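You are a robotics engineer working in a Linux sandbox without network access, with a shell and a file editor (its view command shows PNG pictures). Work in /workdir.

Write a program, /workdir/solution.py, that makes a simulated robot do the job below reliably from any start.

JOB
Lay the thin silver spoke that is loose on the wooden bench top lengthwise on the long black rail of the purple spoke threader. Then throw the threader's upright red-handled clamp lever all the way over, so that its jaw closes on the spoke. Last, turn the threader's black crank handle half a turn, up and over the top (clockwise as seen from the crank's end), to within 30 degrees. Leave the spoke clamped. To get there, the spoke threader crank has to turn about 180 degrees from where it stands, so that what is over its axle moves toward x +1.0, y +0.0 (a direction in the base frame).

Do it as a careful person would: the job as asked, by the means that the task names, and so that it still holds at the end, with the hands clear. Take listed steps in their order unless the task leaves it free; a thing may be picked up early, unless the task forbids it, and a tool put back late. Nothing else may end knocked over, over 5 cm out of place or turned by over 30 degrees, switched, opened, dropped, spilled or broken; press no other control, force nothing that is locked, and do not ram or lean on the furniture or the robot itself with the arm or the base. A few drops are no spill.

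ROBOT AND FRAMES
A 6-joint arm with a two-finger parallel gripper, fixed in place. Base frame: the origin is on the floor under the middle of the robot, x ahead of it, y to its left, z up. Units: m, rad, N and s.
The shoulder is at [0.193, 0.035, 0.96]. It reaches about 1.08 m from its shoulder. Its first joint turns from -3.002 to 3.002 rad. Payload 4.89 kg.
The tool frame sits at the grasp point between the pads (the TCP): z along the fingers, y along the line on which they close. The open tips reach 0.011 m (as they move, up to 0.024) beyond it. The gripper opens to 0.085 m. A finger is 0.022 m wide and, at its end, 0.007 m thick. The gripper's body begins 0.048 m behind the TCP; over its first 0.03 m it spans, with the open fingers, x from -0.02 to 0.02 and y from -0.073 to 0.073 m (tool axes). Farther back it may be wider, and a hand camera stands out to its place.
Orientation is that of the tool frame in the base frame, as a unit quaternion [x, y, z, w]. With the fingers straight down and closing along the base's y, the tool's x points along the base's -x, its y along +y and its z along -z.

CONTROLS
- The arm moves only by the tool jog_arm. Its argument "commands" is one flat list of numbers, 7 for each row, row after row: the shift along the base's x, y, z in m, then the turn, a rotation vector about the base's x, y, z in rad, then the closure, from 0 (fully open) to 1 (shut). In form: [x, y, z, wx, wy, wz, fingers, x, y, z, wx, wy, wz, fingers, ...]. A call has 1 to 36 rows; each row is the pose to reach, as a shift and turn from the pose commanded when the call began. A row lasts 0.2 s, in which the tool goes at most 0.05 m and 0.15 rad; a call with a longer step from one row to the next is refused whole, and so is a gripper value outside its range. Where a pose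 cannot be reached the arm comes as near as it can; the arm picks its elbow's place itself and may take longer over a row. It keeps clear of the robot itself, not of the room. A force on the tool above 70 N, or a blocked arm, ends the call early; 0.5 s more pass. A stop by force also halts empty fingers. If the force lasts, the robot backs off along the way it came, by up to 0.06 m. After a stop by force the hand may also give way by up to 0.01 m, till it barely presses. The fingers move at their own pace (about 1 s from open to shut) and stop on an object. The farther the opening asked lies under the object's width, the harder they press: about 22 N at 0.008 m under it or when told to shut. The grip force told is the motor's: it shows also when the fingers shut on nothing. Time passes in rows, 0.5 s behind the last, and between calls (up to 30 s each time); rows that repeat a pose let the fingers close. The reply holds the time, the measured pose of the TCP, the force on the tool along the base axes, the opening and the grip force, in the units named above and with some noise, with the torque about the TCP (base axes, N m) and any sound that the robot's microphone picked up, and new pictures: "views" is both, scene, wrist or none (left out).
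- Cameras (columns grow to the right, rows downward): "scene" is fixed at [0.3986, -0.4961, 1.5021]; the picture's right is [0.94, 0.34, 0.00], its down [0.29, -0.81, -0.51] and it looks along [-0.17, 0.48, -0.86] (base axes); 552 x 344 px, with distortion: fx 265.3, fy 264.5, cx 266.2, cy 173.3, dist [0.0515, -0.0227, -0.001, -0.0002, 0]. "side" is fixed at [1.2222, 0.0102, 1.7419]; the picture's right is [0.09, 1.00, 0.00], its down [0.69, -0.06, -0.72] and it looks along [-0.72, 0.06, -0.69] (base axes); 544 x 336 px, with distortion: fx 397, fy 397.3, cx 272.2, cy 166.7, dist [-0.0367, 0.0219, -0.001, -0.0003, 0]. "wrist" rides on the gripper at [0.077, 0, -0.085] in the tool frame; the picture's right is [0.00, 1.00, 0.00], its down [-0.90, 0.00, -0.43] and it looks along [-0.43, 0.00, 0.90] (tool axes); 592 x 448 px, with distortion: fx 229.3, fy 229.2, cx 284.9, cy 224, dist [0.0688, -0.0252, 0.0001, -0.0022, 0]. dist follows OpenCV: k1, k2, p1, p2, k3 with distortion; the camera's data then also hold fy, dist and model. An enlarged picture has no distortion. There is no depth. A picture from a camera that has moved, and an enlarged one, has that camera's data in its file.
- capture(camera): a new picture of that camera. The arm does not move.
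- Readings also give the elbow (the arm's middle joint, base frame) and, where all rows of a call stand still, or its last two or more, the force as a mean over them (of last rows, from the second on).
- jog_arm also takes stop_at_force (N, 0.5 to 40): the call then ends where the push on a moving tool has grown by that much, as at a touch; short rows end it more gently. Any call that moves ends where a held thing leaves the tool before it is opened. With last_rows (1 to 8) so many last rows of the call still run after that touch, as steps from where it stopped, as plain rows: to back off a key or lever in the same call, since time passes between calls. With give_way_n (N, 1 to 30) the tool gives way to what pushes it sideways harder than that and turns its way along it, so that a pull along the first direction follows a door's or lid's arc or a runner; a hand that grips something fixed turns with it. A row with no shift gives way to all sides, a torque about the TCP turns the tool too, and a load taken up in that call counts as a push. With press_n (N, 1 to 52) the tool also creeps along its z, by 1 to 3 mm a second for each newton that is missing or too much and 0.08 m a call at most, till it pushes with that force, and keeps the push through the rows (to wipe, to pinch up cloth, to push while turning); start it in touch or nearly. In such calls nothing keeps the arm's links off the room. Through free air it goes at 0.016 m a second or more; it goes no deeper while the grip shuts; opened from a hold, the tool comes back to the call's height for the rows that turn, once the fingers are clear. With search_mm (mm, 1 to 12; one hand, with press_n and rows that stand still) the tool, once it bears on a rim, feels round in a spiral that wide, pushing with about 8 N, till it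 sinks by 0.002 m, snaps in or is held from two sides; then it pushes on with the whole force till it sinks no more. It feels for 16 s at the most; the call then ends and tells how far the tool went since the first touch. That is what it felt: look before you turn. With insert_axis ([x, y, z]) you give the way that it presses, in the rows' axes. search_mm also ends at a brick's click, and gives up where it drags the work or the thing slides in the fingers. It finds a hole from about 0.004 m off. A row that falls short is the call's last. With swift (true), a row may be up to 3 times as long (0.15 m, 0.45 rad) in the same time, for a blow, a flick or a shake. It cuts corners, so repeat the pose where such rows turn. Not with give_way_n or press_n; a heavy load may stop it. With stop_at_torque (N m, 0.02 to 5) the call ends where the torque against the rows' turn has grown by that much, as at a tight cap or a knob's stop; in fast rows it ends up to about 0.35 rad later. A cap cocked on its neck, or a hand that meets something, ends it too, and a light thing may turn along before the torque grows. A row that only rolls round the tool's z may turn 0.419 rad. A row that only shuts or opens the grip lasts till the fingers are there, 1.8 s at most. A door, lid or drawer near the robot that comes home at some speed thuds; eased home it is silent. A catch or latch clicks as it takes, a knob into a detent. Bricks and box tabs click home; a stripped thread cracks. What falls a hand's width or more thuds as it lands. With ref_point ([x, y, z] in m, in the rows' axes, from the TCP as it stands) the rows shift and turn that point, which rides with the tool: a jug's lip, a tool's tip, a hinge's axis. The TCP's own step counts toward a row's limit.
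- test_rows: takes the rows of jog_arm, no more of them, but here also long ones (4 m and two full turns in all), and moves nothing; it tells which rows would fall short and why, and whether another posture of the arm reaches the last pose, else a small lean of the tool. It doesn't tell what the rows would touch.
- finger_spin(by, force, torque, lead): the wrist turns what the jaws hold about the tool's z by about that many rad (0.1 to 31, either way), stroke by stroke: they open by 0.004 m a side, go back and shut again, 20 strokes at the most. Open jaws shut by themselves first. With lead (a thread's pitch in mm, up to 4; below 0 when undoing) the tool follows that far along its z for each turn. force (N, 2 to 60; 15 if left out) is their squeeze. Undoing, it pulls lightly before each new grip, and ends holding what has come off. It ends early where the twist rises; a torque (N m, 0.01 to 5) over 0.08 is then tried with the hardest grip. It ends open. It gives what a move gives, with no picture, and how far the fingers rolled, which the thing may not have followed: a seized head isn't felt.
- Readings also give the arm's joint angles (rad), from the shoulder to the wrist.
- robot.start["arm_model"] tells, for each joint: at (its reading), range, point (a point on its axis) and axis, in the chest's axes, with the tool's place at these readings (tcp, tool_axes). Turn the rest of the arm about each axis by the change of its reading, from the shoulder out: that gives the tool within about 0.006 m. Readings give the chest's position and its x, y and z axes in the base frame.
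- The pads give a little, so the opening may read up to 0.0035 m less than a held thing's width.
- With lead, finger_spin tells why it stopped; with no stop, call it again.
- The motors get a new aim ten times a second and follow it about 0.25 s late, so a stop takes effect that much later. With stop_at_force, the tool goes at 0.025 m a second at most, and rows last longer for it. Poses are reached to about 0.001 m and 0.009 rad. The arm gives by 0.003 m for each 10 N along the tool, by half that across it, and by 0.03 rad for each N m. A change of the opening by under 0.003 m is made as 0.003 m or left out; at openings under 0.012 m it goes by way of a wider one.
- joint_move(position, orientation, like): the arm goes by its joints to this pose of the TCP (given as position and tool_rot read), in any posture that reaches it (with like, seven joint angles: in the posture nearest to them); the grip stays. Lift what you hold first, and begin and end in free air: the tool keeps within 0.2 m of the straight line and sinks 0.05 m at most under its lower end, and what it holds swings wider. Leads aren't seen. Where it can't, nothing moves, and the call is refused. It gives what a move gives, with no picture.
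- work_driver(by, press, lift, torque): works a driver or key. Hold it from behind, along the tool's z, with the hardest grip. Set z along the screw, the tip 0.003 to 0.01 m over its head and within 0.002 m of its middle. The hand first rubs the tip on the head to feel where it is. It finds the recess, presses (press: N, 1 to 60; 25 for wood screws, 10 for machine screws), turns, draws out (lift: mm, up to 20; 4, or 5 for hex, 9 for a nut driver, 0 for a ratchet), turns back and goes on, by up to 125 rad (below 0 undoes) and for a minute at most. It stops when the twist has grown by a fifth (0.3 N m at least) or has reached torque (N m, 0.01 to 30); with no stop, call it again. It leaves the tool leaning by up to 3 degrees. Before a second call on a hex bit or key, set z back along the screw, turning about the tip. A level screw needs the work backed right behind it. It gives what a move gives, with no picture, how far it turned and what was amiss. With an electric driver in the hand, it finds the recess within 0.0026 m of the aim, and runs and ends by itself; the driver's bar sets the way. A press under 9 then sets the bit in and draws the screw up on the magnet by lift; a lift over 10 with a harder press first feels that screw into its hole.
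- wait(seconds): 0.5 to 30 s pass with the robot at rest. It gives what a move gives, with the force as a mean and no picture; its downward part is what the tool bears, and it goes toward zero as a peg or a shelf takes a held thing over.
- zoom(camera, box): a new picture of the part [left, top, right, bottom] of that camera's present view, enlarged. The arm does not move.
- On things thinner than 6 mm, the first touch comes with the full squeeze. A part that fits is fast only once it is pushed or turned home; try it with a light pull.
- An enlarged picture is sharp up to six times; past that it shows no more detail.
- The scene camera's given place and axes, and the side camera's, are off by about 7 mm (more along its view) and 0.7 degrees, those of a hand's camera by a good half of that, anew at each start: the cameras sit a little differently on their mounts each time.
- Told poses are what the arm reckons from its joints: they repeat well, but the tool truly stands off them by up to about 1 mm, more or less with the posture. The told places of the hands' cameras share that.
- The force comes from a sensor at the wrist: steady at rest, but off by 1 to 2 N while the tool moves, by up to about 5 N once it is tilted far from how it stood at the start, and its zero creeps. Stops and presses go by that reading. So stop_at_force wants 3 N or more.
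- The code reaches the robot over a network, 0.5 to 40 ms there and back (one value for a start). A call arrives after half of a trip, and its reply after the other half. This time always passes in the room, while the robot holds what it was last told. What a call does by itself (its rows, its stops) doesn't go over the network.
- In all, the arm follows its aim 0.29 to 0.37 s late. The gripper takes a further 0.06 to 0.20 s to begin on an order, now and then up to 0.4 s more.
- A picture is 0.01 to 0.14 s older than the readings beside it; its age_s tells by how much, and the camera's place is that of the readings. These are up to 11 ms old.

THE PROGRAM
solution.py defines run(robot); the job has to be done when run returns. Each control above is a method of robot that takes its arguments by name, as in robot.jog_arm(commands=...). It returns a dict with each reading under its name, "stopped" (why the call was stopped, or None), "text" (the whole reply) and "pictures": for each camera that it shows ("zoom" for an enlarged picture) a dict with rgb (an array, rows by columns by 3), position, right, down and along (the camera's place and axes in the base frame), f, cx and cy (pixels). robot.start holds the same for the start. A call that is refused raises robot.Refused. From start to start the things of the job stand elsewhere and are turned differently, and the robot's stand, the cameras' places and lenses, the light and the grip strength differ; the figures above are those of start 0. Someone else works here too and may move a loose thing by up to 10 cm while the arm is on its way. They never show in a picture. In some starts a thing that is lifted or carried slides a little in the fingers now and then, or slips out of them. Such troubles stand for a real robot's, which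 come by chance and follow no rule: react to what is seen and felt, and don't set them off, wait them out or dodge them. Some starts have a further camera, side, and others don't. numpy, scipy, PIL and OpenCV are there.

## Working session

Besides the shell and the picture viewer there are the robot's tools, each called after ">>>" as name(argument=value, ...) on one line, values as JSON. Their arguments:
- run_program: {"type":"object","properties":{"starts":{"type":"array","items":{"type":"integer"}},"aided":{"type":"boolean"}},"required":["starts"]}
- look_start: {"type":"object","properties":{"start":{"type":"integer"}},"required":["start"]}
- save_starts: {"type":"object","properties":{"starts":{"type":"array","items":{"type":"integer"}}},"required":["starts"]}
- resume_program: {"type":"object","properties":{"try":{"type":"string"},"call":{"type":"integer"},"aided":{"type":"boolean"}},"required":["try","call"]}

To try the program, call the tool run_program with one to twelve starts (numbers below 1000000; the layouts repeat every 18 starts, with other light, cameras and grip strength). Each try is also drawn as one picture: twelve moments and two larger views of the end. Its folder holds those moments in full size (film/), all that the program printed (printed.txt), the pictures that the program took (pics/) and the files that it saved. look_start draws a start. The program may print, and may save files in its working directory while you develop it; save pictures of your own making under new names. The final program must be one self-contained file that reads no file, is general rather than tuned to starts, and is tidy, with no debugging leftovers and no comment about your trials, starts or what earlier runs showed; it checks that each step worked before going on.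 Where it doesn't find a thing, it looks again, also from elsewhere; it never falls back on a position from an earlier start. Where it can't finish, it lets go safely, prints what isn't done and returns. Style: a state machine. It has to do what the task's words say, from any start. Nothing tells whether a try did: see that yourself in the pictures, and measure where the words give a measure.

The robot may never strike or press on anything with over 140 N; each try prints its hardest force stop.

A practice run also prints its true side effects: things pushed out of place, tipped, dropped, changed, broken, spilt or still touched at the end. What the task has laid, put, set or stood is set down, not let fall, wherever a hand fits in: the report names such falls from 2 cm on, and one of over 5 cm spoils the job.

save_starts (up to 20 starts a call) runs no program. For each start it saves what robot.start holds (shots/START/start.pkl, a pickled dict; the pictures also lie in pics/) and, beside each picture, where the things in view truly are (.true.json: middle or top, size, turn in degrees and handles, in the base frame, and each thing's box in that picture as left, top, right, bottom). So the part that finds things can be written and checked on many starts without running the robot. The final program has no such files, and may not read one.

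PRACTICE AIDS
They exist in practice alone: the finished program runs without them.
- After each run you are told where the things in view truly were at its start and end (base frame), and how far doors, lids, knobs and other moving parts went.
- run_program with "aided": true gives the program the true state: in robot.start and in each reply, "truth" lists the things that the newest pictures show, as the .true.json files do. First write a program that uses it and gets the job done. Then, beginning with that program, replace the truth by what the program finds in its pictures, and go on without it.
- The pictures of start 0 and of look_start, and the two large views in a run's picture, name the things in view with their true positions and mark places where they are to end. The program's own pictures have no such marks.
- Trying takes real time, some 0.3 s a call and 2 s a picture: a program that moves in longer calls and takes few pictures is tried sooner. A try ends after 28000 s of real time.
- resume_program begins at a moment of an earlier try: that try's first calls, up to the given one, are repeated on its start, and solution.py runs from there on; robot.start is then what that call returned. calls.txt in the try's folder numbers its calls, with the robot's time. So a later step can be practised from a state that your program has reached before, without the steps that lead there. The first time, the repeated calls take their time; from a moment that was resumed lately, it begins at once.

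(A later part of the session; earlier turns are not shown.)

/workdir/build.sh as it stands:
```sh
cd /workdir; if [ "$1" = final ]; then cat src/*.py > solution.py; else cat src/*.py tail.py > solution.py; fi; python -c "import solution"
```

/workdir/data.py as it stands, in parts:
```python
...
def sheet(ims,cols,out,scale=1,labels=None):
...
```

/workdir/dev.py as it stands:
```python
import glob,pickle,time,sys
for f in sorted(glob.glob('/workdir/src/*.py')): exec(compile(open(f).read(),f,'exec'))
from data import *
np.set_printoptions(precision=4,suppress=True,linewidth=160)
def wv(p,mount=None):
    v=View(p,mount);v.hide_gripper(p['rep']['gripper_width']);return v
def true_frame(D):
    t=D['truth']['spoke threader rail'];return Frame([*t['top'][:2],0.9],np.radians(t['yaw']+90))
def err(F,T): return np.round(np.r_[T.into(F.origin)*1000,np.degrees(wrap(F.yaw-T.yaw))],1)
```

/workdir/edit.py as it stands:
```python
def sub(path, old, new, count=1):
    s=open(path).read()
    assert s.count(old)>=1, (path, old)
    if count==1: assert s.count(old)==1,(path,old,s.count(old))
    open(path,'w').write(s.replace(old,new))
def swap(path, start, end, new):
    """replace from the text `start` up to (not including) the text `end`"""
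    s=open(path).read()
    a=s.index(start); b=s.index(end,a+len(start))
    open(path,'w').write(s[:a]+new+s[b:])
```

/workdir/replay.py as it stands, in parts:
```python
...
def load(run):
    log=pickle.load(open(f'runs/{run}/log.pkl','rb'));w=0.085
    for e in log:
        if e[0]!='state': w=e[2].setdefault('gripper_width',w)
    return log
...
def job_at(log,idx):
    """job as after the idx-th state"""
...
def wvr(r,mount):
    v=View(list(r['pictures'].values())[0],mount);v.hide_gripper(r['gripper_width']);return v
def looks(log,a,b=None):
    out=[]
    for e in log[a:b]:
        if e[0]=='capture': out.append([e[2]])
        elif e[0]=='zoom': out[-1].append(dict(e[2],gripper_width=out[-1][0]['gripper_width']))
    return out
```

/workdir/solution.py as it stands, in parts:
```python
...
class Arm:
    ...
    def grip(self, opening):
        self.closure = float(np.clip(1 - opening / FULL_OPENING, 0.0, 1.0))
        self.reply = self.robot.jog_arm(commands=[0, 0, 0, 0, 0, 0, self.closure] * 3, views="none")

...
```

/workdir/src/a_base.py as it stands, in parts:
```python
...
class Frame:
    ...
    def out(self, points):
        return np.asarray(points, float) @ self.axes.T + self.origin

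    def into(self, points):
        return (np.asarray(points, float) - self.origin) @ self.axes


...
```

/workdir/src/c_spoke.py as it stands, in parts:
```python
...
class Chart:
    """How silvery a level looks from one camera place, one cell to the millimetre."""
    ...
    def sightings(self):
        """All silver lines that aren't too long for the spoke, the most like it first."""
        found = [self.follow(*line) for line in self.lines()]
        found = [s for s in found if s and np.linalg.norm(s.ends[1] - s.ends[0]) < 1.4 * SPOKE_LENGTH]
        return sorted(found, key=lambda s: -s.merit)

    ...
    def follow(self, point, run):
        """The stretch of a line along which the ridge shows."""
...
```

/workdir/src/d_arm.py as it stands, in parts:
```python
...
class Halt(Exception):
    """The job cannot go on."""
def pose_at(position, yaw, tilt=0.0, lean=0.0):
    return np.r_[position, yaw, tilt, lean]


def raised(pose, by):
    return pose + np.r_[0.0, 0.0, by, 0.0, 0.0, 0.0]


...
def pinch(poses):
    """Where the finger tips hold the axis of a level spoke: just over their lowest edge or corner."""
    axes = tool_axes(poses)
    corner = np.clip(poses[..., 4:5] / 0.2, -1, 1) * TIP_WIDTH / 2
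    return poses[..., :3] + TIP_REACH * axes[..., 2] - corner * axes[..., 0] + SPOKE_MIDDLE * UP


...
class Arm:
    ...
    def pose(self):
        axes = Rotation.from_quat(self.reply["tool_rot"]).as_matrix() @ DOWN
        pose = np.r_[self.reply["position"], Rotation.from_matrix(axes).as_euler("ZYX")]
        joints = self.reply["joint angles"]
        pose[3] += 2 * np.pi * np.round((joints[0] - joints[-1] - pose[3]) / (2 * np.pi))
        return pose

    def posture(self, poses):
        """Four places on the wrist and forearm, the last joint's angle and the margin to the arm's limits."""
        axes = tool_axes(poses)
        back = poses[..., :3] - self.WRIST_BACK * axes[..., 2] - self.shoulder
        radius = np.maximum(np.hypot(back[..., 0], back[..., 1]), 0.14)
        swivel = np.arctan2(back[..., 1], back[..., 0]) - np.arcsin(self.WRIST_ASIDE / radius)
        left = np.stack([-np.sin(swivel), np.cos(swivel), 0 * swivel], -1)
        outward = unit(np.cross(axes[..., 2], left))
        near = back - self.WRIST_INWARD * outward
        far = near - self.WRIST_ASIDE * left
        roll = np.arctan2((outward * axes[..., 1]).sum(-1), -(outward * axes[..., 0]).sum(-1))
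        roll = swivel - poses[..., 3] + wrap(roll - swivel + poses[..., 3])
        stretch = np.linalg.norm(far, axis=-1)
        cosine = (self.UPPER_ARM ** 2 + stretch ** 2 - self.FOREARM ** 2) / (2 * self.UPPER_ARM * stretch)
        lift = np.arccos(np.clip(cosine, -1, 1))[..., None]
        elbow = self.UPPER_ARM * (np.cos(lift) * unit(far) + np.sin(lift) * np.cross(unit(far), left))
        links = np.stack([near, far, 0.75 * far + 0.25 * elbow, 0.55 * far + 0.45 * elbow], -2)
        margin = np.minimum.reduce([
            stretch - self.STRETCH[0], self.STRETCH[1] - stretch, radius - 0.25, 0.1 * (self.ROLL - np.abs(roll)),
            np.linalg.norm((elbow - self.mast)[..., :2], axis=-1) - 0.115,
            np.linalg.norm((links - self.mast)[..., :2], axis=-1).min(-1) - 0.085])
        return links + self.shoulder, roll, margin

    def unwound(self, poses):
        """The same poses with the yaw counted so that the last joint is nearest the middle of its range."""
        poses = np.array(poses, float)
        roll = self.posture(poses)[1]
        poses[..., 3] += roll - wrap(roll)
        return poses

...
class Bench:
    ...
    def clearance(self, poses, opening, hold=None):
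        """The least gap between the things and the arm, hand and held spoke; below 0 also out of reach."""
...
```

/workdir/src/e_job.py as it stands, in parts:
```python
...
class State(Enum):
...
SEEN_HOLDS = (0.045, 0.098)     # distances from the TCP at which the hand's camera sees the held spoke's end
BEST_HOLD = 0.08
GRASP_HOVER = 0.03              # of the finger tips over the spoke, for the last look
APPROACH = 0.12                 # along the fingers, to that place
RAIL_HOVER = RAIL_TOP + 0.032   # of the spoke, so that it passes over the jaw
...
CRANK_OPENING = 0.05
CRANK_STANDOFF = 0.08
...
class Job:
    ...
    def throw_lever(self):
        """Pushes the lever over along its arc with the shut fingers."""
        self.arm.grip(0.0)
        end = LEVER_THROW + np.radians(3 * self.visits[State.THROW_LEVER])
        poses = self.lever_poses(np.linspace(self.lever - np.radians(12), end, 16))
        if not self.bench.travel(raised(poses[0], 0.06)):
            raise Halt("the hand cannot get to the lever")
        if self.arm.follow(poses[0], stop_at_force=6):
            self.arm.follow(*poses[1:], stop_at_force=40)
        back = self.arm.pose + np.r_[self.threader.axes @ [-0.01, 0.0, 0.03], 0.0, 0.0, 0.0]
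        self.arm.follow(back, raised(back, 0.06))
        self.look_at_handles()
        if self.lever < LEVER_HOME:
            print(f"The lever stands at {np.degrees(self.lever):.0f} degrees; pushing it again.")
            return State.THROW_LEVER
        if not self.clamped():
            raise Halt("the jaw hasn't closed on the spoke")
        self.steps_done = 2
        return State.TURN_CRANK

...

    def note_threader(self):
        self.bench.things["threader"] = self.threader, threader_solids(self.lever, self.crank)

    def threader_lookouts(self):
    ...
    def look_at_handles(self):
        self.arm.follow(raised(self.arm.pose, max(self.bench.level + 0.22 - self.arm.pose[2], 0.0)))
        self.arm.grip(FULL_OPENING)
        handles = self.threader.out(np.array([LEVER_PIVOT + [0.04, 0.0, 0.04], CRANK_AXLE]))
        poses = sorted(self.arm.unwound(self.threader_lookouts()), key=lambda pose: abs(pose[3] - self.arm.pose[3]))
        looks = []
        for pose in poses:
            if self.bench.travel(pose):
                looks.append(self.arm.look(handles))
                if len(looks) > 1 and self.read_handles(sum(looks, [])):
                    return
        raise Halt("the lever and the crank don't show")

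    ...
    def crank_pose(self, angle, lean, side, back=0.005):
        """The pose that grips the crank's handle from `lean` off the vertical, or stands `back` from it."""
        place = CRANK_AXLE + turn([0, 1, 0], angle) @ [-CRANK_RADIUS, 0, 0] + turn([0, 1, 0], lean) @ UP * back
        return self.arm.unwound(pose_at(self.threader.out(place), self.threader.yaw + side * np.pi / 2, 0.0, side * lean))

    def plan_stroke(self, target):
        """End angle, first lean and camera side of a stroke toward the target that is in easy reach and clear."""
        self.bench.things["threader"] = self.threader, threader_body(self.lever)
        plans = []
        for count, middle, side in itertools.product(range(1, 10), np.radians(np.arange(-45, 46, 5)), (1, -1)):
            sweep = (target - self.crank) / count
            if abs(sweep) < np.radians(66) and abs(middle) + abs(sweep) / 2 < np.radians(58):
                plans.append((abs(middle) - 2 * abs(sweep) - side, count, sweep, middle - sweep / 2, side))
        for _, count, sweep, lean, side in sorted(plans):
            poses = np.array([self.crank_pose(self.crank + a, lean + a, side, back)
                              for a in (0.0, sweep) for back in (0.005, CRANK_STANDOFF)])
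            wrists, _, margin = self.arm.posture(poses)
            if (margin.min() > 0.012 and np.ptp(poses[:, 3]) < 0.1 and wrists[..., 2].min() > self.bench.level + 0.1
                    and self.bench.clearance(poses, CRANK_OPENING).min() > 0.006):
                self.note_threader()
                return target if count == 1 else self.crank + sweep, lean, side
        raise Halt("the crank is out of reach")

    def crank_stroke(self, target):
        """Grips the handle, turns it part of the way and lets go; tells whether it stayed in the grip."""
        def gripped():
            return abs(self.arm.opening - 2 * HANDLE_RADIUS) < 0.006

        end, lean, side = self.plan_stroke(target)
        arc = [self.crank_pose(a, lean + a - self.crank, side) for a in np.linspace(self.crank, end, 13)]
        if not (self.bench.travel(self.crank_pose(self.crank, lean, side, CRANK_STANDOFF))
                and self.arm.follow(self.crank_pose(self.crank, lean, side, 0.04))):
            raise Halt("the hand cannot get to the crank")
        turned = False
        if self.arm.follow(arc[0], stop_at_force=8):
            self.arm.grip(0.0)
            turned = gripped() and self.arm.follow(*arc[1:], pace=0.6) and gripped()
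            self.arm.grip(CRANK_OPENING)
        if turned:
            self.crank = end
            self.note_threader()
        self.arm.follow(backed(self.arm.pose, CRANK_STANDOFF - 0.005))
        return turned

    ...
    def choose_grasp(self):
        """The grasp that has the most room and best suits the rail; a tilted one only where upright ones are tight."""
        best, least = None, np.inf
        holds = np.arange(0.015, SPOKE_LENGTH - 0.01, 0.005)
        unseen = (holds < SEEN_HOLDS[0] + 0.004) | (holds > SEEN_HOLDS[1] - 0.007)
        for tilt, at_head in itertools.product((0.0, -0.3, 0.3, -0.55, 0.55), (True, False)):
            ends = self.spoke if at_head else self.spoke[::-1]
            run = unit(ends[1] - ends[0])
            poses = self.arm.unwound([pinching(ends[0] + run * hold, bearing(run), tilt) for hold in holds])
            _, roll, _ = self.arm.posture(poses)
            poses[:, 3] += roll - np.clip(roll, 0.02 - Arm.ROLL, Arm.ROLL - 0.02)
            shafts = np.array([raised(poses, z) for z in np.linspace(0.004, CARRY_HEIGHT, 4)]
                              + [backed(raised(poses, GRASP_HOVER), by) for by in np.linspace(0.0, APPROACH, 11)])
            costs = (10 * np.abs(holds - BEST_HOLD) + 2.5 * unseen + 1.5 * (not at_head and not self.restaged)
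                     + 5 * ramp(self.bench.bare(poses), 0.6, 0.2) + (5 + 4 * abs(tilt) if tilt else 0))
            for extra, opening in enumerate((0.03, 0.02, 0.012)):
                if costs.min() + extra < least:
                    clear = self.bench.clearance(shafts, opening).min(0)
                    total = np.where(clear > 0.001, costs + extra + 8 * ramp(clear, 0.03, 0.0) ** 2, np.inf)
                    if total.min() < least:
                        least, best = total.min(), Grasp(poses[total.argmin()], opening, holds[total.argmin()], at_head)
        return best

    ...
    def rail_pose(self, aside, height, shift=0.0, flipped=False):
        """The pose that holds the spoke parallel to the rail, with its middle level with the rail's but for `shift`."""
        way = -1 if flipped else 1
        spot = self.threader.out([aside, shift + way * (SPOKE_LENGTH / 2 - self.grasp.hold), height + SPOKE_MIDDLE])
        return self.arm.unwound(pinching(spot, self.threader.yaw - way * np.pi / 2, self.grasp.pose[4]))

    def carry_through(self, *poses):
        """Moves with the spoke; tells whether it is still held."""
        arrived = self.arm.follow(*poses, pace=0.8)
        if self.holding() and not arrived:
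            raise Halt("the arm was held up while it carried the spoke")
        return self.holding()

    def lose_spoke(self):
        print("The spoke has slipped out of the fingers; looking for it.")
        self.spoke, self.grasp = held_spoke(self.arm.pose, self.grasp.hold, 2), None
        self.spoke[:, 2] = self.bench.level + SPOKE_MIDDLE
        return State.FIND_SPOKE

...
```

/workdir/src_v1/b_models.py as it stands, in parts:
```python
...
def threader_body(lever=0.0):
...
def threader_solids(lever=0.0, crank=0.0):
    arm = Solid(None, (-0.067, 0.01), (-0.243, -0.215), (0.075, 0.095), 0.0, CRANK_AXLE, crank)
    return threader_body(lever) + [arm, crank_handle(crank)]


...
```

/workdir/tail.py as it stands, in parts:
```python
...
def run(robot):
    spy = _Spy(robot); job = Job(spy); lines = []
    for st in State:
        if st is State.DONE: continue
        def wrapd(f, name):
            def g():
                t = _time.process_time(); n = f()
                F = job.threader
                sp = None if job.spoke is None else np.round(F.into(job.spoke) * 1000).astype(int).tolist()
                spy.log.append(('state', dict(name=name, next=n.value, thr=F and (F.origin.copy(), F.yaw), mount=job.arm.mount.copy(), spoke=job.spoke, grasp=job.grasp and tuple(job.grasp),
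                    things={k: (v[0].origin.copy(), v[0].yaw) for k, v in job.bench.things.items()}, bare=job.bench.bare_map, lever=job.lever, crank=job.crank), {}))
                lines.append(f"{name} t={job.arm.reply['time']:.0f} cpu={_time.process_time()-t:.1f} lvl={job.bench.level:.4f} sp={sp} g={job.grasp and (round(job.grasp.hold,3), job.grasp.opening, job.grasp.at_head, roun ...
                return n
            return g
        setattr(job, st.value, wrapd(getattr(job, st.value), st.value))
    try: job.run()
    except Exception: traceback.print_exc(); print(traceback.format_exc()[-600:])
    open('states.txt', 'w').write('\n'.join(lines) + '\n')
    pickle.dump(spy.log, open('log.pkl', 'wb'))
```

```bash
cd /workdir && python - <<'EOF'
from edit import *
c,d,e='src/c_spoke.py','src/d_arm.py','src/e_job.py'
sub(d,"""            np.linalg.norm((elbow - self.mast)[..., :2], axis=-1) - 0.115,
            np.linalg.norm((links - self.mast)[..., :2], axis=-1).min(-1) - 0.085])""","""            np.linalg.norm((elbow - self.mast)[..., :2], axis=-1) - 0.115])""")
sub(e,"""        self.arm.follow(raised(self.arm.pose, max(self.bench.level + 0.22 - self.arm.pose[2], 0.0)))
""","")
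sub(e,"self.arm.follow(back, raised(back, 0.06))","self.arm.follow(back, raised(back, 0.07))")
swap(e,"    def plan_stroke","    def crank_stroke",'''    def plan_stroke(self, target):
        """End angle, first lean and camera side of a stroke toward the target that is in easy reach and clear."""
        self.note_threader(with_crank=False)
        plans = []
        for count, middle, side in itertools.product(range(1, 10), np.radians(np.arange(-45, 46, 5)), (1, -1)):
            sweep = (target - self.crank) / count
            if abs(sweep) < np.radians(66) and abs(middle) + abs(sweep) / 2 < np.radians(58):
                plans.append((abs(middle) - 2 * abs(sweep) - side, count, sweep, middle - sweep / 2, side))
        for _, count, sweep, lean, side in sorted(plans):
            poses = np.array([self.crank_pose(self.crank + a, lean + a, side, back)
                              for a in (0.0, sweep) for back in (0.005, CRANK_STANDOFF)])
            links, _, margin = self.arm.posture(poses)
            if (margin.min() > 0.012 and np.ptp(poses[:, 3]) < 0.1 and links[..., 2].min() > self.bench.level + 0.1
                    and self.bench.clearance(poses, CRANK_OPENING).min() > 0.006):
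                self.note_threader()
                return target if count == 1 else self.crank + sweep, lean, side
        raise Halt("the crank is out of reach")

''')
sub(e,'''    def note_threader(self):
        self.bench.things["threader"] = self.threader, threader_solids(self.lever, self.crank)
''','''    def note_threader(self, with_crank=True):
        """Enters the threader, as its handles stand, among the things that the hand keeps clear of."""
        solids = threader_solids(self.lever, self.crank) if with_crank else threader_body(self.lever)
        self.bench.things["threader"] = self.threader, solids
''')
sub(e,'''        return self.arm.unwound(pose_at(self.threader.out(place), self.threader.yaw + side * np.pi / 2, 0.0, side * lean))''','''        yaw = self.threader.yaw + side * np.pi / 2
        return self.arm.unwound(pose_at(self.threader.out(place), yaw, 0.0, side * lean))''')
EOF
cat t12.py; python t12.py | cut -c1-170; awk 'length>120{print FILENAME": "FNR}' src/*.py
```

```text
from dev import *
class R: pass
seen=set()
for s in runs():
    D=get(s);T=true_frame(D);key=tuple(np.round(T.origin[:2],2))
    if key in seen: continue
    seen.add(key)
    r=R();r.start=D['scene']['rep'];j=Job(r);j.threader=T;j.lever=1.02;o=[];t=time.time()
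    while j.crank!=np.pi:
        e,l,sd=j.plan_stroke(np.pi);o.append(f'{np.degrees(e):.0f} lean {np.degrees(l):.0f}..{np.degrees(l+e-j.crank):.0f} s{sd}');j.crank=e
    print(s,key,' | '.join(o),f'{time.time()-t:.1f}',j.arm.posture(j.arm.unwound(j.threader_lookouts()))[2].round(3))
18 (np.float64(0.55), np.float64(-0.1)) 60 lean -30..30 s1 | 120 lean -30..30 s1 | 180 lean -30..30 s1 0.0 [0.111 0.119 0.079]
22 (np.float64(0.6), np.float64(-0.05)) 60 lean -30..30 s1 | 120 lean -35..25 s1 | 180 lean -35..25 s1 0.0 [0.125 0.127 0.092]
25 (np.float64(0.39), np.float64(-0.46)) 60 lean -30..30 s1 | 120 lean -45..15 s1 | 180 lean -45..15 s1 0.0 [0.063 0.069 0.07 ]
26 (np.float64(0.6), np.float64(-0.35)) 36 lean -38..-2 s1 | 72 lean -43..-7 s1 | 108 lean -48..-12 s1 | 144 lean -53..-17 s1 | 180 lean -48..-12 s1 0.1 [0.058 0.029 0.05
27 (np.float64(0.55), np.float64(-0.15)) 60 lean -30..30 s1 | 120 lean -35..25 s1 | 180 lean -35..25 s1 0.0 [0.112 0.12  0.072]
29 (np.float64(0.35), np.float64(-0.42)) 60 lean -30..30 s1 | 120 lean -35..25 s1 | 180 lean -35..25 s1 0.0 [0.08  0.078 0.082]
33 (np.float64(0.55), np.float64(-0.05)) 60 lean -30..30 s1 | 120 lean -30..30 s1 | 180 lean -30..30 s1 0.0 [0.11  0.117 0.088]
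35 (np.float64(0.6), np.float64(-0.1)) 60 lean -30..30 s1 | 120 lean -40..20 s1 | 180 lean -40..20 s1 0.0 [0.127 0.117 0.085]
```

```bash
cd /workdir && python - <<'EOF'
from edit import *
e='src/e_job.py'
sub(e,"itertools.product((0.0, -0.3, 0.3, -0.55, 0.55), (True, False))","itertools.product(GRASP_TILTS, (True, False))")
sub(e,"BEST_HOLD = 0.08\n","BEST_HOLD = 0.08\nGRASP_TILTS = (0.0, -0.3, 0.3, -0.55, 0.55)\n")
sub('tail.py',"    for st in State:\n","    if 'hook' in globals(): hook(job, spy)\n    for st in State:\n")
EOF
cat > hook_a.py <<'EOF'

PLAN = {-99: ('tilt', -0.55), 29: ('tilt', 0.55), -67: ('tilt', -0.3), 49: ('drop', -0.03), -27: ('drop', -0.045), -84: ('drop', -0.02), -4: ('tilt', 0.3)}
def hook(job, spy):
    yaw = int(round([t for t in spy.start['truth'] if t['name'] == 'blank spoke'][0]['yaw']))
    kind, value = PLAN[yaw]; print('TEST', kind, value)
    job.throw_lever = lambda: State.DONE
    if kind == 'tilt':
        choose, tilts = job.choose_grasp, GRASP_TILTS
        def forced():
            globals()['GRASP_TILTS'] = tilts if job.restaged else (value,)
            return choose()
        job.choose_grasp = forced
    else:
        lay = job.lay
        def dropping():
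            if job.visits[State.LAY] > 1: return lay()
            if not job.carry_through(job.rail_pose(-0.08, RAIL_HOVER, 0.015), job.rail_pose(value, RAIL_HOVER, 0.015)): return job.lose_spoke()
            job.arm.grip(0.03); job.arm.grip(0.0)
            return job.lose_spoke()
        job.lay = dropping
EOF
sh build.sh && cat hook_a.py >> solution.py && python -c "import solution"
```

```text
(no output)
```

>>> run_program(starts=[3,9,10,8,6,15], aided=true)

```text
start 3: the program ran to its end; ended at 356 s after 217 calls; force stops 0; side effects: spoke clamp was not taken as far as it goes; picture: runs/012_start3/film.png
truly, at the start (base frame, m): blank spoke middle [0.56, 0.345, 0.902], turned -99.0 degrees; spoke threader rail top [0.55, -0.1, 0.96], turned -90.0 degrees; spoke clamp lever middle [0.59, -0.18, 1.002], turned to 0.0 degrees (shut 0.0, open 60.0); spoke threader crank middle [0.509, -0.353, 0.985], turned to 90.0 degrees (shut 0.0, open 360.0); spoke clamp jaw middle [0.522, -0.18, 0.965], slid to 0.0 (shut 0.0, open 0.034); thread rolling die middle [0.564, -0.254, 0.962], turned to 90.0 degrees (shut 0.0, open 360.0)
truly, at the end (base frame, m): blank spoke middle [0.56, 0.345, 0.902], turned -99.0 degrees; spoke threader rail top [0.55, -0.1, 0.96], turned -90.0 degrees; spoke clamp lever middle [0.59, -0.18, 1.002], turned to 0.0 degrees (shut 0.0, open 60.0); spoke threader crank middle [0.509, -0.353, 0.985], turned to 90.0 degrees (shut 0.0, open 360.0); gauge needle middle [0.722, 0.295, 1.07], turned to 135.0 degrees (shut 0.0, open 270.0); rotor feeler middle [0.714, 0.275, 0.995], slid to 0.0 (shut 0.0, open 0.02); rotor on the gauge middle [0.797, 0.217, 1.05], turned to 0.0 degrees (shut 0.0, open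 360.0); spoke tension meter middle [0.4, 0.7, 0.91], turned -90.0 degrees; wheel in the truing stand middle [0.7, 0.78, 1.32], turned to 0.0 degrees (shut 0.0, open 360.0)
truly, parts that move: spoke clamp lever turns from 0 (shut) to 60 (open) degrees: 0 at the start, 0 to 0 on the way, 0 at the end; spoke threader crank turns from 0 (shut) to 360 (open) degrees: 90 at the start, 90 to 90 on the way, 90 at the end; spoke clamp jaw slides from 0 (shut) to 34 (open) mm: 0 at the start, 0 to 0 on the way, 0 at the end; thread rolling die turns from 0 (shut) to 360 (open) degrees: 90 at the start, 90 to 90 on the way, 90 at the end; gauge needle turns from 0 (shut) to 270 (open) degrees: 135 at the start, 135 to 135 on the way, 135 at the end; rotor feeler slides from 0 (shut) to 20 (open) mm: 0 at the start, 0 to 0 on the way, 0 at the end; rotor on the gauge turns from 0 (shut) to 360 (open) degrees: 0 at the start, 0 to 0 on the way, 0 at the end; wheel in the truing stand turns from 0 (shut) to 360 (open) degrees: 0 at the start, 0 to 0 on the way, 0 at the end
TEST tilt -0.55
The spoke isn't where it was seen; looking again.
The spoke isn't where it was seen; looking again.
The spoke isn't where it was seen; looking again.
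The spoke isn't where it was seen; looking again.
The spoke isn't where it was seen; looking again.
The spoke isn't where it was seen; looking again.
The spoke isn't where it was seen; looking again.
The spoke isn't where it was seen; looking again.
The spoke isn't where it was seen; looking again.
The spoke isn't where it was seen; looking again.
The spoke isn't where it was seen; looking again.
The spoke isn't where it was seen; looking again.
The spoke isn't where it was seen; looking again.
The spoke isn't where it was seen; looking again.
The spoke isn't where it was seen; looking again.
Stopped, as 15 tries at the step find_spoke weren't enough. Not done: laying the spoke on the rail; closing the clamp on the spoke; turning the crank half a turn.

start 9: the program ran to its end; ended at 132 s after 98 calls; force stops 0; side effects: spoke clamp was not taken as far as it goes; picture: runs/012_start9/film.png
truly, at the start (base frame, m): blank spoke middle [0.493, 0.302, 0.902], turned 29.0 degrees; spoke threader rail top [0.55, -0.15, 0.96], turned -90.0 degrees; spoke clamp lever middle [0.59, -0.23, 1.002], turned to 0.0 degrees (shut 0.0, open 60.0); spoke threader crank middle [0.509, -0.403, 0.985], turned to 90.0 degrees (shut 0.0, open 360.0)
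truly, at the end (base frame, m): blank spoke middle [0.551, -0.146, 0.962], turned -90.0 degrees; spoke threader rail top [0.55, -0.15, 0.96], turned -90.0 degrees; spoke clamp lever middle [0.59, -0.23, 1.002], turned to 0.0 degrees (shut 0.0, open 60.0); spoke threader crank middle [0.509, -0.403, 0.985], turned to 90.0 degrees (shut 0.0, open 360.0); spoke clamp jaw middle [0.522, -0.23, 0.965], slid to 0.0 (shut 0.0, open 0.034); thread rolling die middle [0.565, -0.304, 0.962], turned to 90.0 degrees (shut 0.0, open 360.0)
truly, parts that move: spoke clamp lever turns from 0 (shut) to 60 (open) degrees: 0 at the start, 0 to 0 on the way, 0 at the end; spoke threader crank turns from 0 (shut) to 360 (open) degrees: 90 at the start, 90 to 90 on the way, 90 at the end; thread rolling die turns from 0 (shut) to 360 (open) degrees: 90 at the start, 90 to 90 on the way, 90 at the end; spoke clamp jaw slides from 0 (shut) to 34 (open) mm: 0 at the start, 0 to 0 on the way, 0 at the end; gauge needle turns from 0 (shut) to 270 (open) degrees: 135 at the start, 135 to 135 on the way, 135 at the end; rotor feeler slides from 0 (shut) to 20 (open) mm: 0 at the start, 0 to 0 on the way, 0 at the end; rotor on the gauge turns from 0 (shut) to 360 (open) degrees: 0 at the start, 0 to 0 on the way, 0 at the end
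TEST tilt 0.55
This hold doesn't suit the rail; laying the spoke down to take it anew.
The spoke isn't where it was seen; looking again.
Done: the spoke is clamped on the rail and the crank has made its half turn.

start 10: the program ran to its end; ended at 104 s after 80 calls; force stops 0; side effects: spoke clamp was not taken as far as it goes; picture: runs/012_start10/film.png
truly, at the start (base frame, m): blank spoke middle [0.363, 0.357, 0.902], turned -67.0 degrees; spoke threader rail top [0.55, -0.1, 0.96], turned -90.0 degrees; spoke clamp lever middle [0.59, -0.18, 1.002], turned to 0.0 degrees (shut 0.0, open 60.0); spoke threader crank middle [0.509, -0.353, 0.985], turned to 90.0 degrees (shut 0.0, open 360.0); thread rolling die middle [0.564, -0.254, 0.962], turned to 90.0 degrees (shut 0.0, open 360.0); spoke clamp jaw middle [0.522, -0.18, 0.965], slid to 0.0 (shut 0.0, open 0.034)
truly, at the end (base frame, m): blank spoke middle [0.552, -0.097, 0.962], turned -90.0 degrees; spoke threader rail top [0.55, -0.1, 0.96], turned -90.0 degrees; spoke clamp lever middle [0.59, -0.18, 1.002], turned to 0.0 degrees (shut 0.0, open 60.0); spoke threader crank middle [0.509, -0.353, 0.985], turned to 90.0 degrees (shut 0.0, open 360.0); thread rolling die middle [0.564, -0.254, 0.962], turned to 90.0 degrees (shut 0.0, open 360.0); spoke clamp jaw middle [0.522, -0.18, 0.965], slid to 0.0 (shut 0.0, open 0.034); spoke carton middle [0.9, -0.2, 1.05], turned -84.0 degrees; spoke carton middle [0.9, -0.275, 1.05], turned -81.0 degrees; spoke carton middle [0.9, -0.125, 1.05], turned -87.0 degrees; spoke carton middle [0.9, -0.05, 1.05], turned -90.0 degrees; rag middle [0.73, 0.003, 0.903], its own corners [[0.799, -0.066, 0.906], [0.801, 0.071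, 0.905], [0.662, 0.074, 0.903], [0.66, -0.065, 0.904]], 100% lying open
truly, parts that move: spoke clamp lever turns from 0 (shut) to 60 (open) degrees: 0 at the start, 0 to 0 on the way, 0 at the end; spoke threader crank turns from 0 (shut) to 360 (open) degrees: 90 at the start, 90 to 90 on the way, 90 at the end; thread rolling die turns from 0 (shut) to 360 (open) degrees: 90 at the start, 90 to 90 on the way, 90 at the end; spoke clamp jaw slides from 0 (shut) to 34 (open) mm: 0 at the start, 0 to 0 on the way, 0 at the end; gauge needle turns from 0 (shut) to 270 (open) degrees: 135 at the start, 135 to 135 on the way, 135 at the end; rotor feeler slides from 0 (shut) to 20 (open) mm: 0 at the start, 0 to 0 on the way, 0 at the end; rotor on the gauge turns from 0 (shut) to 360 (open) degrees: 0 at the start, 0 to 0 on the way, 0 at the end; wheel bench upper right drawer slides from 0 (shut) to 380 (open) mm: 0 at the start, 0 to 0 on the way, 0 at the end
TEST tilt -0.3
This hold doesn't suit the rail; laying the spoke down to take it anew.
Done: the spoke is clamped on the rail and the crank has made its half turn.

start 8: the program ran to its end; ended at 220 s after 156 calls; force stops 0; side effects: spoke clamp was not taken as far as it goes; picture: runs/012_start8/film.png
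truly, at the start (base frame, m): blank spoke middle [0.467, -0.233, 0.902], turned 49.0 degrees; spoke threader rail top [0.6, -0.35, 0.96], turned -90.0 degrees; spoke clamp lever middle [0.64, -0.43, 1.002], turned to 0.0 degrees (shut 0.0, open 60.0); spoke threader crank middle [0.559, -0.603, 0.985], turned to 90.0 degrees (shut 0.0, open 360.0)
truly, at the end (base frame, m): blank spoke middle [0.601, -0.347, 0.962], turned -90.0 degrees; spoke threader rail top [0.6, -0.35, 0.96], turned -90.0 degrees; spoke clamp lever middle [0.64, -0.43, 1.002], turned to 0.0 degrees (shut 0.0, open 60.0); spoke threader crank middle [0.559, -0.603, 0.985], turned to 90.0 degrees (shut 0.0, open 360.0); spoke clamp jaw middle [0.572, -0.43, 0.965], slid to 0.0 (shut 0.0, open 0.034); rotor on the gauge middle [0.847, -0.033, 1.05], turned to 0.0 degrees (shut 0.0, open 360.0); gauge needle middle [0.772, 0.045, 1.07], turned to 135.0 degrees (shut 0.0, open 270.0); rag middle [0.78, -0.247, 0.903], its own corners [[0.849, -0.317, 0.906], [0.851, -0.179, 0.905], [0.712, -0.176, 0.903], [0.71, -0.315, 0.904]], 100% lying open; thread rolling die middle [0.614, -0.504, 0.962], turned to 90.0 degrees (shut 0.0, open 360.0); rotor feeler middle [0.764, 0.025, 0.995], slid to 0.0 (shut 0.0, open 0.02); spoke carton middle [0.95, -0.3, 1.05], turned -90.0 degrees; spoke carton middle [0.95, -0.375, 1.05], turned -87.0 degrees
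truly, parts that move: spoke clamp lever turns from 0 (shut) to 60 (open) degrees: 0 at the start, 0 to 0 on the way, 0 at the end; spoke threader crank turns from 0 (shut) to 360 (open) degrees: 90 at the start, 90 to 90 on the way, 90 at the end; thread rolling die turns from 0 (shut) to 360 (open) degrees: 90 at the start, 90 to 90 on the way, 90 at the end; spoke clamp jaw slides from 0 (shut) to 34 (open) mm: 0 at the start, 0 to 0 on the way, 0 at the end; gauge needle turns from 0 (shut) to 270 (open) degrees: 135 at the start, 135 to 135 on the way, 135 at the end; rotor feeler slides from 0 (shut) to 20 (open) mm: 0 at the start, 0 to 0 on the way, 0 at the end; rotor on the gauge turns from 0 (shut) to 360 (open) degrees: 0 at the start, 0 to 0 on the way, 0 at the end; wheel in the truing stand turns from 0 (shut) to 360 (open) degrees: 0 at the start, 0 to 0 on the way, 0 at the end
TEST drop -0.03
The spoke isn't where it was seen; looking again.
  ! 61 stopped in row 34: the held thing left the tool; the commanded pose is now the measured on [] [0.4585, -0.1454, 0.9586]
The spoke has slipped out of the fingers; looking for it.
The spoke has slipped out of the fingers; looking for it.
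The spoke isn't where it was seen; looking again.
This hold doesn't suit the rail; laying the spoke down to take it anew.
Done: the spoke is clamped on the rail and the crank has made its half turn.

start 6: the program ran to its end; ended at 88 s after 71 calls; force stops 0; side effects: blank spoke was dropped, not set down; spoke clamp was not taken as far as it goes; picture: runs/012_start6/film.png
truly, at the start (base frame, m): blank spoke middle [0.622, 0.195, 0.902], turned -27.0 degrees; spoke threader rail top [0.55, -0.1, 0.96], turned -90.0 degrees; spoke clamp lever middle [0.59, -0.18, 1.002], turned to 0.0 degrees (shut 0.0, open 60.0); spoke threader crank middle [0.509, -0.353, 0.985], turned to 90.0 degrees (shut 0.0, open 360.0); spoke clamp jaw middle [0.522, -0.18, 0.965], slid to 0.0 (shut 0.0, open 0.034); thread rolling die middle [0.564, -0.254, 0.962], turned to 90.0 degrees (shut 0.0, open 360.0)
truly, at the end (base frame, m): blank spoke middle [0.506, -0.081, 0.902], turned -90.0 degrees; spoke threader rail top [0.55, -0.1, 0.96], turned -90.0 degrees; spoke clamp lever middle [0.59, -0.18, 1.002], turned to 0.0 degrees (shut 0.0, open 60.0); spoke threader crank middle [0.509, -0.353, 0.985], turned to 90.0 degrees (shut 0.0, open 360.0); thread rolling die middle [0.564, -0.254, 0.962], turned to 90.0 degrees (shut 0.0, open 360.0); spoke clamp jaw middle [0.522, -0.18, 0.965], slid to 0.0 (shut 0.0, open 0.034); spoke carton middle [0.9, -0.2, 1.05], turned -84.0 degrees; spoke carton middle [0.9, -0.275, 1.05], turned -81.0 degrees; spoke carton middle [0.9, -0.125, 1.05], turned -87.0 degrees; spoke carton middle [0.9, -0.05, 1.05], turned -90.0 degrees; rag middle [0.73, 0.003, 0.903], its own corners [[0.799, -0.066,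 0.906], [0.801, 0.071, 0.905], [0.662, 0.074, 0.903], [0.66, -0.065, 0.904]], 100% lying open
truly, parts that move: spoke clamp lever turns from 0 (shut) to 60 (open) degrees: 0 at the start, 0 to 0 on the way, 0 at the end; spoke threader crank turns from 0 (shut) to 360 (open) degrees: 90 at the start, 90 to 90 on the way, 90 at the end; spoke clamp jaw slides from 0 (shut) to 34 (open) mm: 0 at the start, 0 to 0 on the way, 0 at the end; thread rolling die turns from 0 (shut) to 360 (open) degrees: 90 at the start, 90 to 90 on the way, 90 at the end; gauge needle turns from 0 (shut) to 270 (open) degrees: 135 at the start, 135 to 135 on the way, 135 at the end; rotor feeler slides from 0 (shut) to 20 (open) mm: 0 at the start, 0 to 0 on the way, 0 at the end; rotor on the gauge turns from 0 (shut) to 360 (open) degrees: 0 at the start, 0 to 0 on the way, 0 at the end; wheel bench upper right drawer slides from 0 (shut) to 380 (open) mm: 0 at the start, 0 to 0 on the way, 0 at the end
TEST drop -0.045
The spoke isn't where it was seen; looking again.
The spoke has slipped out of the fingers; looking for it.
Stopped, as there is no room for the fingers at the spoke. Not done: laying the spoke on the rail; closing the clamp on the spoke; turning the crank half a turn.

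start 15: the program ran to its end; ended at 447 s after 312 calls; force stops 0; side effects: blank spoke was dropped, not set down; spoke clamp was not taken as far as it goes; picture: runs/012_start15/film.png
truly, at the start (base frame, m): blank spoke middle [0.572, 0.423, 0.902], turned -84.0 degrees; spoke threader rail top [0.55, -0.05, 0.96], turned -90.0 degrees; spoke clamp lever middle [0.59, -0.13, 1.002], turned to 0.0 degrees (shut 0.0, open 60.0); spoke threader crank middle [0.509, -0.303, 0.985], turned to 90.0 degrees (shut 0.0, open 360.0)
truly, at the end (base frame, m): blank spoke middle [0.493, -0.028, 0.902], turned -90.0 degrees; spoke threader rail top [0.55, -0.05, 0.96], turned -90.0 degrees; spoke clamp lever middle [0.59, -0.13, 1.002], turned to 0.0 degrees (shut 0.0, open 60.0); spoke threader crank middle [0.509, -0.303, 0.985], turned to 90.0 degrees (shut 0.0, open 360.0); spoke clamp jaw middle [0.522, -0.13, 0.965], slid to 0.0 (shut 0.0, open 0.034); thread rolling die middle [0.564, -0.204, 0.962], turned to 90.0 degrees (shut 0.0, open 360.0); rag middle [0.73, 0.053, 0.903], its own corners [[0.799, -0.016, 0.906], [0.801, 0.121, 0.905], [0.662, 0.124, 0.903], [0.66, -0.015, 0.904]], 100% lying open; wheel bench upper right drawer middle [0.541, 0.086, 0.714], slid to 0.0 (shut 0.0, open 0.38); rotor feeler middle [0.714, 0.325, 0.995], slid to 0.0 (shut 0.0, open 0.02); rotor on the gauge middle [0.797, 0.267, 1.05], turned to 0.0 degrees (shut 0.0, open 360.0); spoke carton middle [0.9, 0.0, 1.05], turned -90.0 degrees; spoke carton middle [0.9, -0.075, 1.05], turned -87.0 degrees; spoke carton middle [0.9, -0.15, 1.05], turned -84.0 degrees
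truly, parts that move: spoke clamp lever turns from 0 (shut) to 60 (open) degrees: 0 at the start, 0 to 0 on the way, 0 at the end; spoke threader crank turns from 0 (shut) to 360 (open) degrees: 90 at the start, 90 to 90 on the way, 90 at the end; thread rolling die turns from 0 (shut) to 360 (open) degrees: 90 at the start, 90 to 90 on the way, 90 at the end; spoke clamp jaw slides from 0 (shut) to 34 (open) mm: 0 at the start, 0 to 0 on the way, 0 at the end; gauge needle turns from 0 (shut) to 270 (open) degrees: 135 at the start, 135 to 135 on the way, 135 at the end; rotor feeler slides from 0 (shut) to 20 (open) mm: 0 at the start, 0 to 0 on the way, 0 at the end; rotor on the gauge turns from 0 (shut) to 360 (open) degrees: 0 at the start, 0 to 0 on the way, 0 at the end; wheel bench upper left drawer slides from 0 (shut) to 380 (open) mm: 0 at the start, 0 to 0 on the way, 0 at the end
TEST drop -0.02
The spoke has slipped out of the fingers; looking for it.
  ! 78 stopped in row 6: the held thing left the tool; the commanded pose is now the measured one [] [0.4409, -0.1151, 0.9602]
The spoke has slipped out of the fingers; looking for it.
  ! 103 stopped in row 7: the held thing left the tool; the commanded pose is now the measured one [] [0.5488, 0.0297, 1.0146]
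The spoke has slipped out of the fingers; looking for it.
The fingers shut on nothing; looking again.
The fingers shut on nothing; looking again.
The fingers shut on nothing; looking again.
The fingers shut on nothing; looking again.
The fingers shut on nothing; looking again.
The fingers shut on nothing; looking again.
The fingers shut on nothing; looking again.
The fingers shut on nothing; looking again.
The fingers shut on nothing; looking again.
The fingers shut on nothing; looking again.
The fingers shut on nothing; looking again.
The fingers shut on nothing; looking again.
Stopped, as 15 tries at the step find_spoke weren't enough. Not done: laying the spoke on the rail; closing the clamp on the spoke; turning the crank half a turn.
```

```bash
cd /workdir && for s in 3 6 15 8 9; do echo == $s; cut -c1-150 runs/012_start$s/states.txt | sed 's/\[.threader.*//; s/np.float64//g; s/L=.*//' | sed -n 4,22p | head -$([ $s = 3 ] && echo 4 || echo 19); done
cat > t22.py <<'EOF'
from replay import *
ims=[]
for run,idx in (('012_start3',3),('012_start15',14),('012_start6',-1)):
    log=load(run);j,i=job_at(log,idx);ks=[k for k,e in enumerate(log) if e[0]=='state']
    if idx<0:
        ims+=[np.uint8(wvr(r,None).rgb) for r in looks(log,0)[-1][:2]];continue
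    g=j.choose_grasp() if idx>3 else None;print(g)
    for k in range(i+1,ks[idx+1]):
        e=log[k]
        if e[0]=='jog_arm': j.arm.reply=e[2];print(k,np.round(j.threader.into(pinch(j.arm.pose))*1000,1),j.arm.pose[3:],e[2]['gripper_width'],str(e[2]['stopped'])[:50],e[2]['ft_force'])
        if e[0]=='capture':
            v=wvr(e[2],j.arm.mount);ims.append(np.uint8(v.rgb*(0.6+0.4*v.free[...,None])))
            spot=pinch(j.arm.pose);c=Chart([v],np.r_[spot[:2],j.bench.level+.002],0.16);ims.append(np.uint8(np.dstack([np.clip(c.silver*255,0,255)]*2+[np.clip(c.silver*255+60*(1-c.must_show),0,255)])))
            for s in c.sightings()[:3]: print('  ',np.round(j.threader.into(s.ends)*1000).ravel(),s.closed,round(s.merit,2))
sheet(ims,2,'v/a.png',0.85)
EOF
python t22.py
```

```text
== 3
find_spoke t=27 cpu=0.1 lvl=0.8937 sp=[[31, 584, 2], [-15, 304, 2]] g=None 
pick t=39 cpu=0.5 lvl=0.8937 sp=[[31, 584, 2], [-15, 304, 2]] g=None 
find_spoke t=52 cpu=1.6 lvl=0.8937 sp=[[31, 584, 2], [-15, 305, 2]] g=None 
pick t=62 cpu=0.5 lvl=0.8937 sp=[[31, 584, 2], [-15, 305, 2]] g=None 
== 6
find_spoke t=27 cpu=0.1 lvl=0.8953 sp=[[-53, 360, 2], [198, 228, 2]] g=None 
pick t=36 cpu=0.1 lvl=0.8953 sp=[[-53, 360, 2], [198, 228, 2]] g=None 
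find_spoke t=48 cpu=1.1 lvl=0.8953 sp=[[-108, 340, 2], [145, 213, 2]] g=None 
pick t=61 cpu=0.1 lvl=0.8996 sp=[[-108, 340, -2], [145, 213, -2]] g=((0.078), 0.03, True, (0.0)) 
carry t=71 cpu=1.2 lvl=0.8996 sp=[[-108, 340, -2], [145, 213, -2]] g=((0.077), 0.03, True, (0.0)) 
lay t=77 cpu=0.0 lvl=0.8996 sp=[[-45, 157, 2], [-45, -126, 2]] g=None 
find_spoke t=88 cpu=1.1 lvl=0.8996 sp=[[-46, -123, 2], [-45, 160, 2]] g=None 
== 15
find_spoke t=27 cpu=0.1 lvl=0.8926 sp=[[8, 613, 2], [40, 332, 2]] g=None 
pick t=44 cpu=0.1 lvl=0.8999 sp=[[8, 613, -6], [40, 332, -5]] g=((0.076), 0.03, True, (0.0)) 
carry t=52 cpu=1.4 lvl=0.8999 sp=[[8, 613, -6], [40, 332, -5]] g=((0.076), 0.03, True, (0.0)) 
lay t=58 cpu=0.0 lvl=0.8999 sp=[[-20, 157, 2], [-22, -126, 2]] g=None 
find_spoke t=74 cpu=1.5 lvl=0.8999 sp=[[-22, 163, 26], [-23, -113, 89]] g=None 
pick t=89 cpu=0.3 lvl=0.8999 sp=[[-22, 163, 26], [-23, -113, 89]] g=((0.071), 0.03, False, (0.0)) 
carry t=94 cpu=1.9 lvl=0.8999 sp=[[-106, -135, 2], [-117, 148, 2]] g=None 
find_spoke t=105 cpu=1.0 lvl=0.8999 sp=[[-76, 157, 2], [-67, -126, 2]] g=None 
pick t=119 cpu=0.3 lvl=0.8997 sp=[[-76, 157, 2], [-67, -126, 2]] g=((0.078), 0.03, True, (0.0)) 
carry t=124 cpu=1.9 lvl=0.8997 sp=[[-76, 157, 2], [-67, -126, 2]] g=((0.077), 0.03, True, (0.0)) 
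lay t=126 cpu=0.0 lvl=0.8997 sp=[[-1, 157, 2], [1, -126, 2]] g=None 
find_spoke t=141 cpu=1.8 lvl=0.8997 sp=[[-57, 161, 2], [-59, -122, 2]] g=None 
pick t=158 cpu=0.4 lvl=0.8997 sp=[[-57, 161, 2], [-59, -122, 2]] g=None 
find_spoke t=169 cpu=0.9 lvl=0.8997 sp=[[-57, 161, 2], [-59, -122, 2]] g=None 
pick t=184 cpu=0.4 lvl=0.8997 sp=[[-57, 161, 2], [-59, -122, 2]] g=None 
find_spoke t=195 cpu=0.9 lvl=0.8997 sp=[[-57, 162, 2], [-59, -121, 2]] g=None 
pick t=210 cpu=0.4 lvl=0.8997 sp=[[-57, 162, 2], [-59, -121, 2]] g=None 
find_spoke t=221 cpu=1.0 lvl=0.8997 sp=[[-57, 161, 2], [-59, -122, 2]] g=None 
pick t=236 cpu=0.4 lvl=0.8997 sp=[[-57, 161, 2], [-59, -122, 2]] g=None 
== 8
find_spoke t=27 cpu=0.1 lvl=0.8882 sp=[[-221, 10, 2], [-38, 225, 2]] g=None 
pick t=38 cpu=0.1 lvl=0.8882 sp=[[-221, 10, 2], [-38, 225, 2]] g=None 
find_spoke t=49 cpu=0.8 lvl=0.8882 sp=[[-239, -55, 2], [-54, 160, 2]] g=None 
pick t=64 cpu=0.1 lvl=0.8999 sp=[[-239, -55, -10], [-54, 160, -9]] g=((0.08), 0.03, True, (0.0)) 
carry t=74 cpu=1.2 lvl=0.8999 sp=[[-160, 284, 2], [-95, 8, 2]] g=None 
find_spoke t=85 cpu=0.7 lvl=0.8999 sp=[[-186, 353, 2], [-88, 87, 2]] g=None 
pick t=98 cpu=0.1 lvl=0.8998 sp=[[-186, 353, 2], [-88, 87, 2]] g=((0.079), 0.03, True, (0.0)) 
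carry t=105 cpu=1.7 lvl=0.8998 sp=[[-186, 353, 2], [-88, 87, 2]] g=((0.08), 0.03, True, (0.0)) 
lay t=110 cpu=0.0 lvl=0.8998 sp=[[-30, 156, 2], [-30, -127, 2]] g=None 
find_spoke t=123 cpu=1.1 lvl=0.8998 sp=[[-28, 170, 23], [-20, -110, 69]] g=None 
pick t=131 cpu=0.4 lvl=0.8998 sp=[[-28, 170, 23], [-20, -110, 69]] g=None 
find_spoke t=142 cpu=1.4 lvl=0.8998 sp=[[-28, 173, 18], [-30, -103, 81]] g=None 
pick t=158 cpu=0.2 lvl=0.8998 sp=[[-28, 173, 18], [-30, -103, 81]] g=((0.056), 0.03, False, (0.0)) 
carry t=171 cpu=1.9 lvl=0.8998 sp=[[-110, -141, 4], [-109, 142, 4]] g=None 
find_spoke t=182 cpu=0.8 lvl=0.8998 sp=[[-109, 133, 2], [-109, -150, 2]] g=None 
pick t=195 cpu=0.2 lvl=0.8999 sp=[[-109, 133, 2], [-109, -150, 2]] g=((0.08), 0.03, True, (0.0)) 
carry t=200 cpu=1.8 lvl=0.8999 sp=[[-109, 133, 2], [-109, -150, 2]] g=((0.08), 0.03, True, (0.0)) 
lay t=210 cpu=0.1 lvl=0.8999 sp=[[0, 141, 64], [0, -142, 64]] g=None 
find_spoke t=220 cpu=1.5 lvl=0.8999 sp=[[0, 142, 62], [1, -141, 62]] g=None 
== 9
find_spoke t=28 cpu=0.1 lvl=0.8998 sp=[[-179, 385, 2], [69, 521, 2]] g=None 
pick t=44 cpu=0.1 lvl=0.8998 sp=[[-179, 385, 2], [69, 521, 2]] g=((0.079), 0.03, True, (0.55)) 
carry t=62 cpu=1.1 lvl=0.8998 sp=[[-110, 141, 4], [-108, -142, 4]] g=None 
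find_spoke t=74 cpu=1.6 lvl=0.8998 sp=[[-110, 143, 2], [-110, -140, 2]] g=None 
pick t=82 cpu=0.2 lvl=0.8998 sp=[[-110, 143, 2], [-110, -140, 2]] g=None 
find_spoke t=93 cpu=1.5 lvl=0.8998 sp=[[-118, 242, 2], [-118, -41, 2]] g=None 
pick t=107 cpu=0.2 lvl=0.9000 sp=[[-118, 242, 2], [-118, -41, 2]] g=((0.079), 0.03, True, (0.0)) 
carry t=112 cpu=1.8 lvl=0.9000 sp=[[-118, 242, 2], [-118, -41, 2]] g=((0.078), 0.03, True, (0.0)) 
lay t=122 cpu=0.1 lvl=0.9000 sp=[[1, 142, 63], [-1, -141, 63]] g=None 
find_spoke t=132 cpu=2.0 lvl=0.9000 sp=[[1, 144, 62], [-1, -139, 62]] g=None 
throw_lever t=132 cpu=0.0 lvl=0.9000 sp=[[1, 144, 62], [-1, -139, 62]] g=None 
None
35 [-228.7  442.3  336.6] [ 0.9086 -0.1997  0.0073] 0.0304 None [-0.7, 0.7, 0.1]
36 [ 26.8 556.9 134. ] [-1.736  -0.5491 -0.0035] 0.0304 None [-1.6, -0.3, -1.5]
37 [ 16.2 495.   32.2] [-1.7419 -0.5477 -0.0034] 0.0304 None [-1.9, -0.7, -2.1]
   [ 27. 575.   2. -12. 336.   2.] [False False] 0.87
Grasp(pose=array([ 0.4916,  0.0307,  0.9231, -1.5727,  0.    ,  0.    ]), opening=0.012, hold=np.float64(0.08000000000000002), at_head=True)
120 [-125.2 -187.6  336.9] [ 0.2301 -0.2528  0.0031] 0.0125 None [0.4, 0.2, 0.4]
121 [-57.7  80.8 151.8] [-1.5736  0.0028  0.0028] 0.0125 None [0.0, 0.6, 0.5]
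122 [-57.3  81.4  31.6] [-1.5736  0.0028 -0.    ] 0.0125 None [0.2, -0.3, 0.4]
   [-57.  93.   2. -55. 160.   2.] [False  True] 0.24
   [ 59. 170.   2. -35. 167.   2.] [ True  True] 0.24
   [ 60. 159.   2.  14. 159.   2.] [ True  True] 0.1
124 [-56.9  81.   25.8] [-1.5821 -0.0015 -0.0071] 0.0125 None [0.4, 0.2, 1.2]
125 [-56.5  81.   15. ] [-1.5821 -0.0015 -0.0071] 0.0125 stopped in row 1: the force on the tool changed by [0.3, 0.8, 1.1]
126 [-56.7  80.9  16.1] [-1.5821 -0.0015 -0.0071] 0.0125 None [0.3, 0.8, 0.5]
127 [-56.7  80.9  16.1] [-1.5821 -0.0015 -0.0071] 0.0 None [0.4, 0.5, 0.4]
128 [-56.7  80.9  16.1] [-1.5821 -0.0015 -0.0071] 0.0122 None [0.0, 0.6, 0.2]
```

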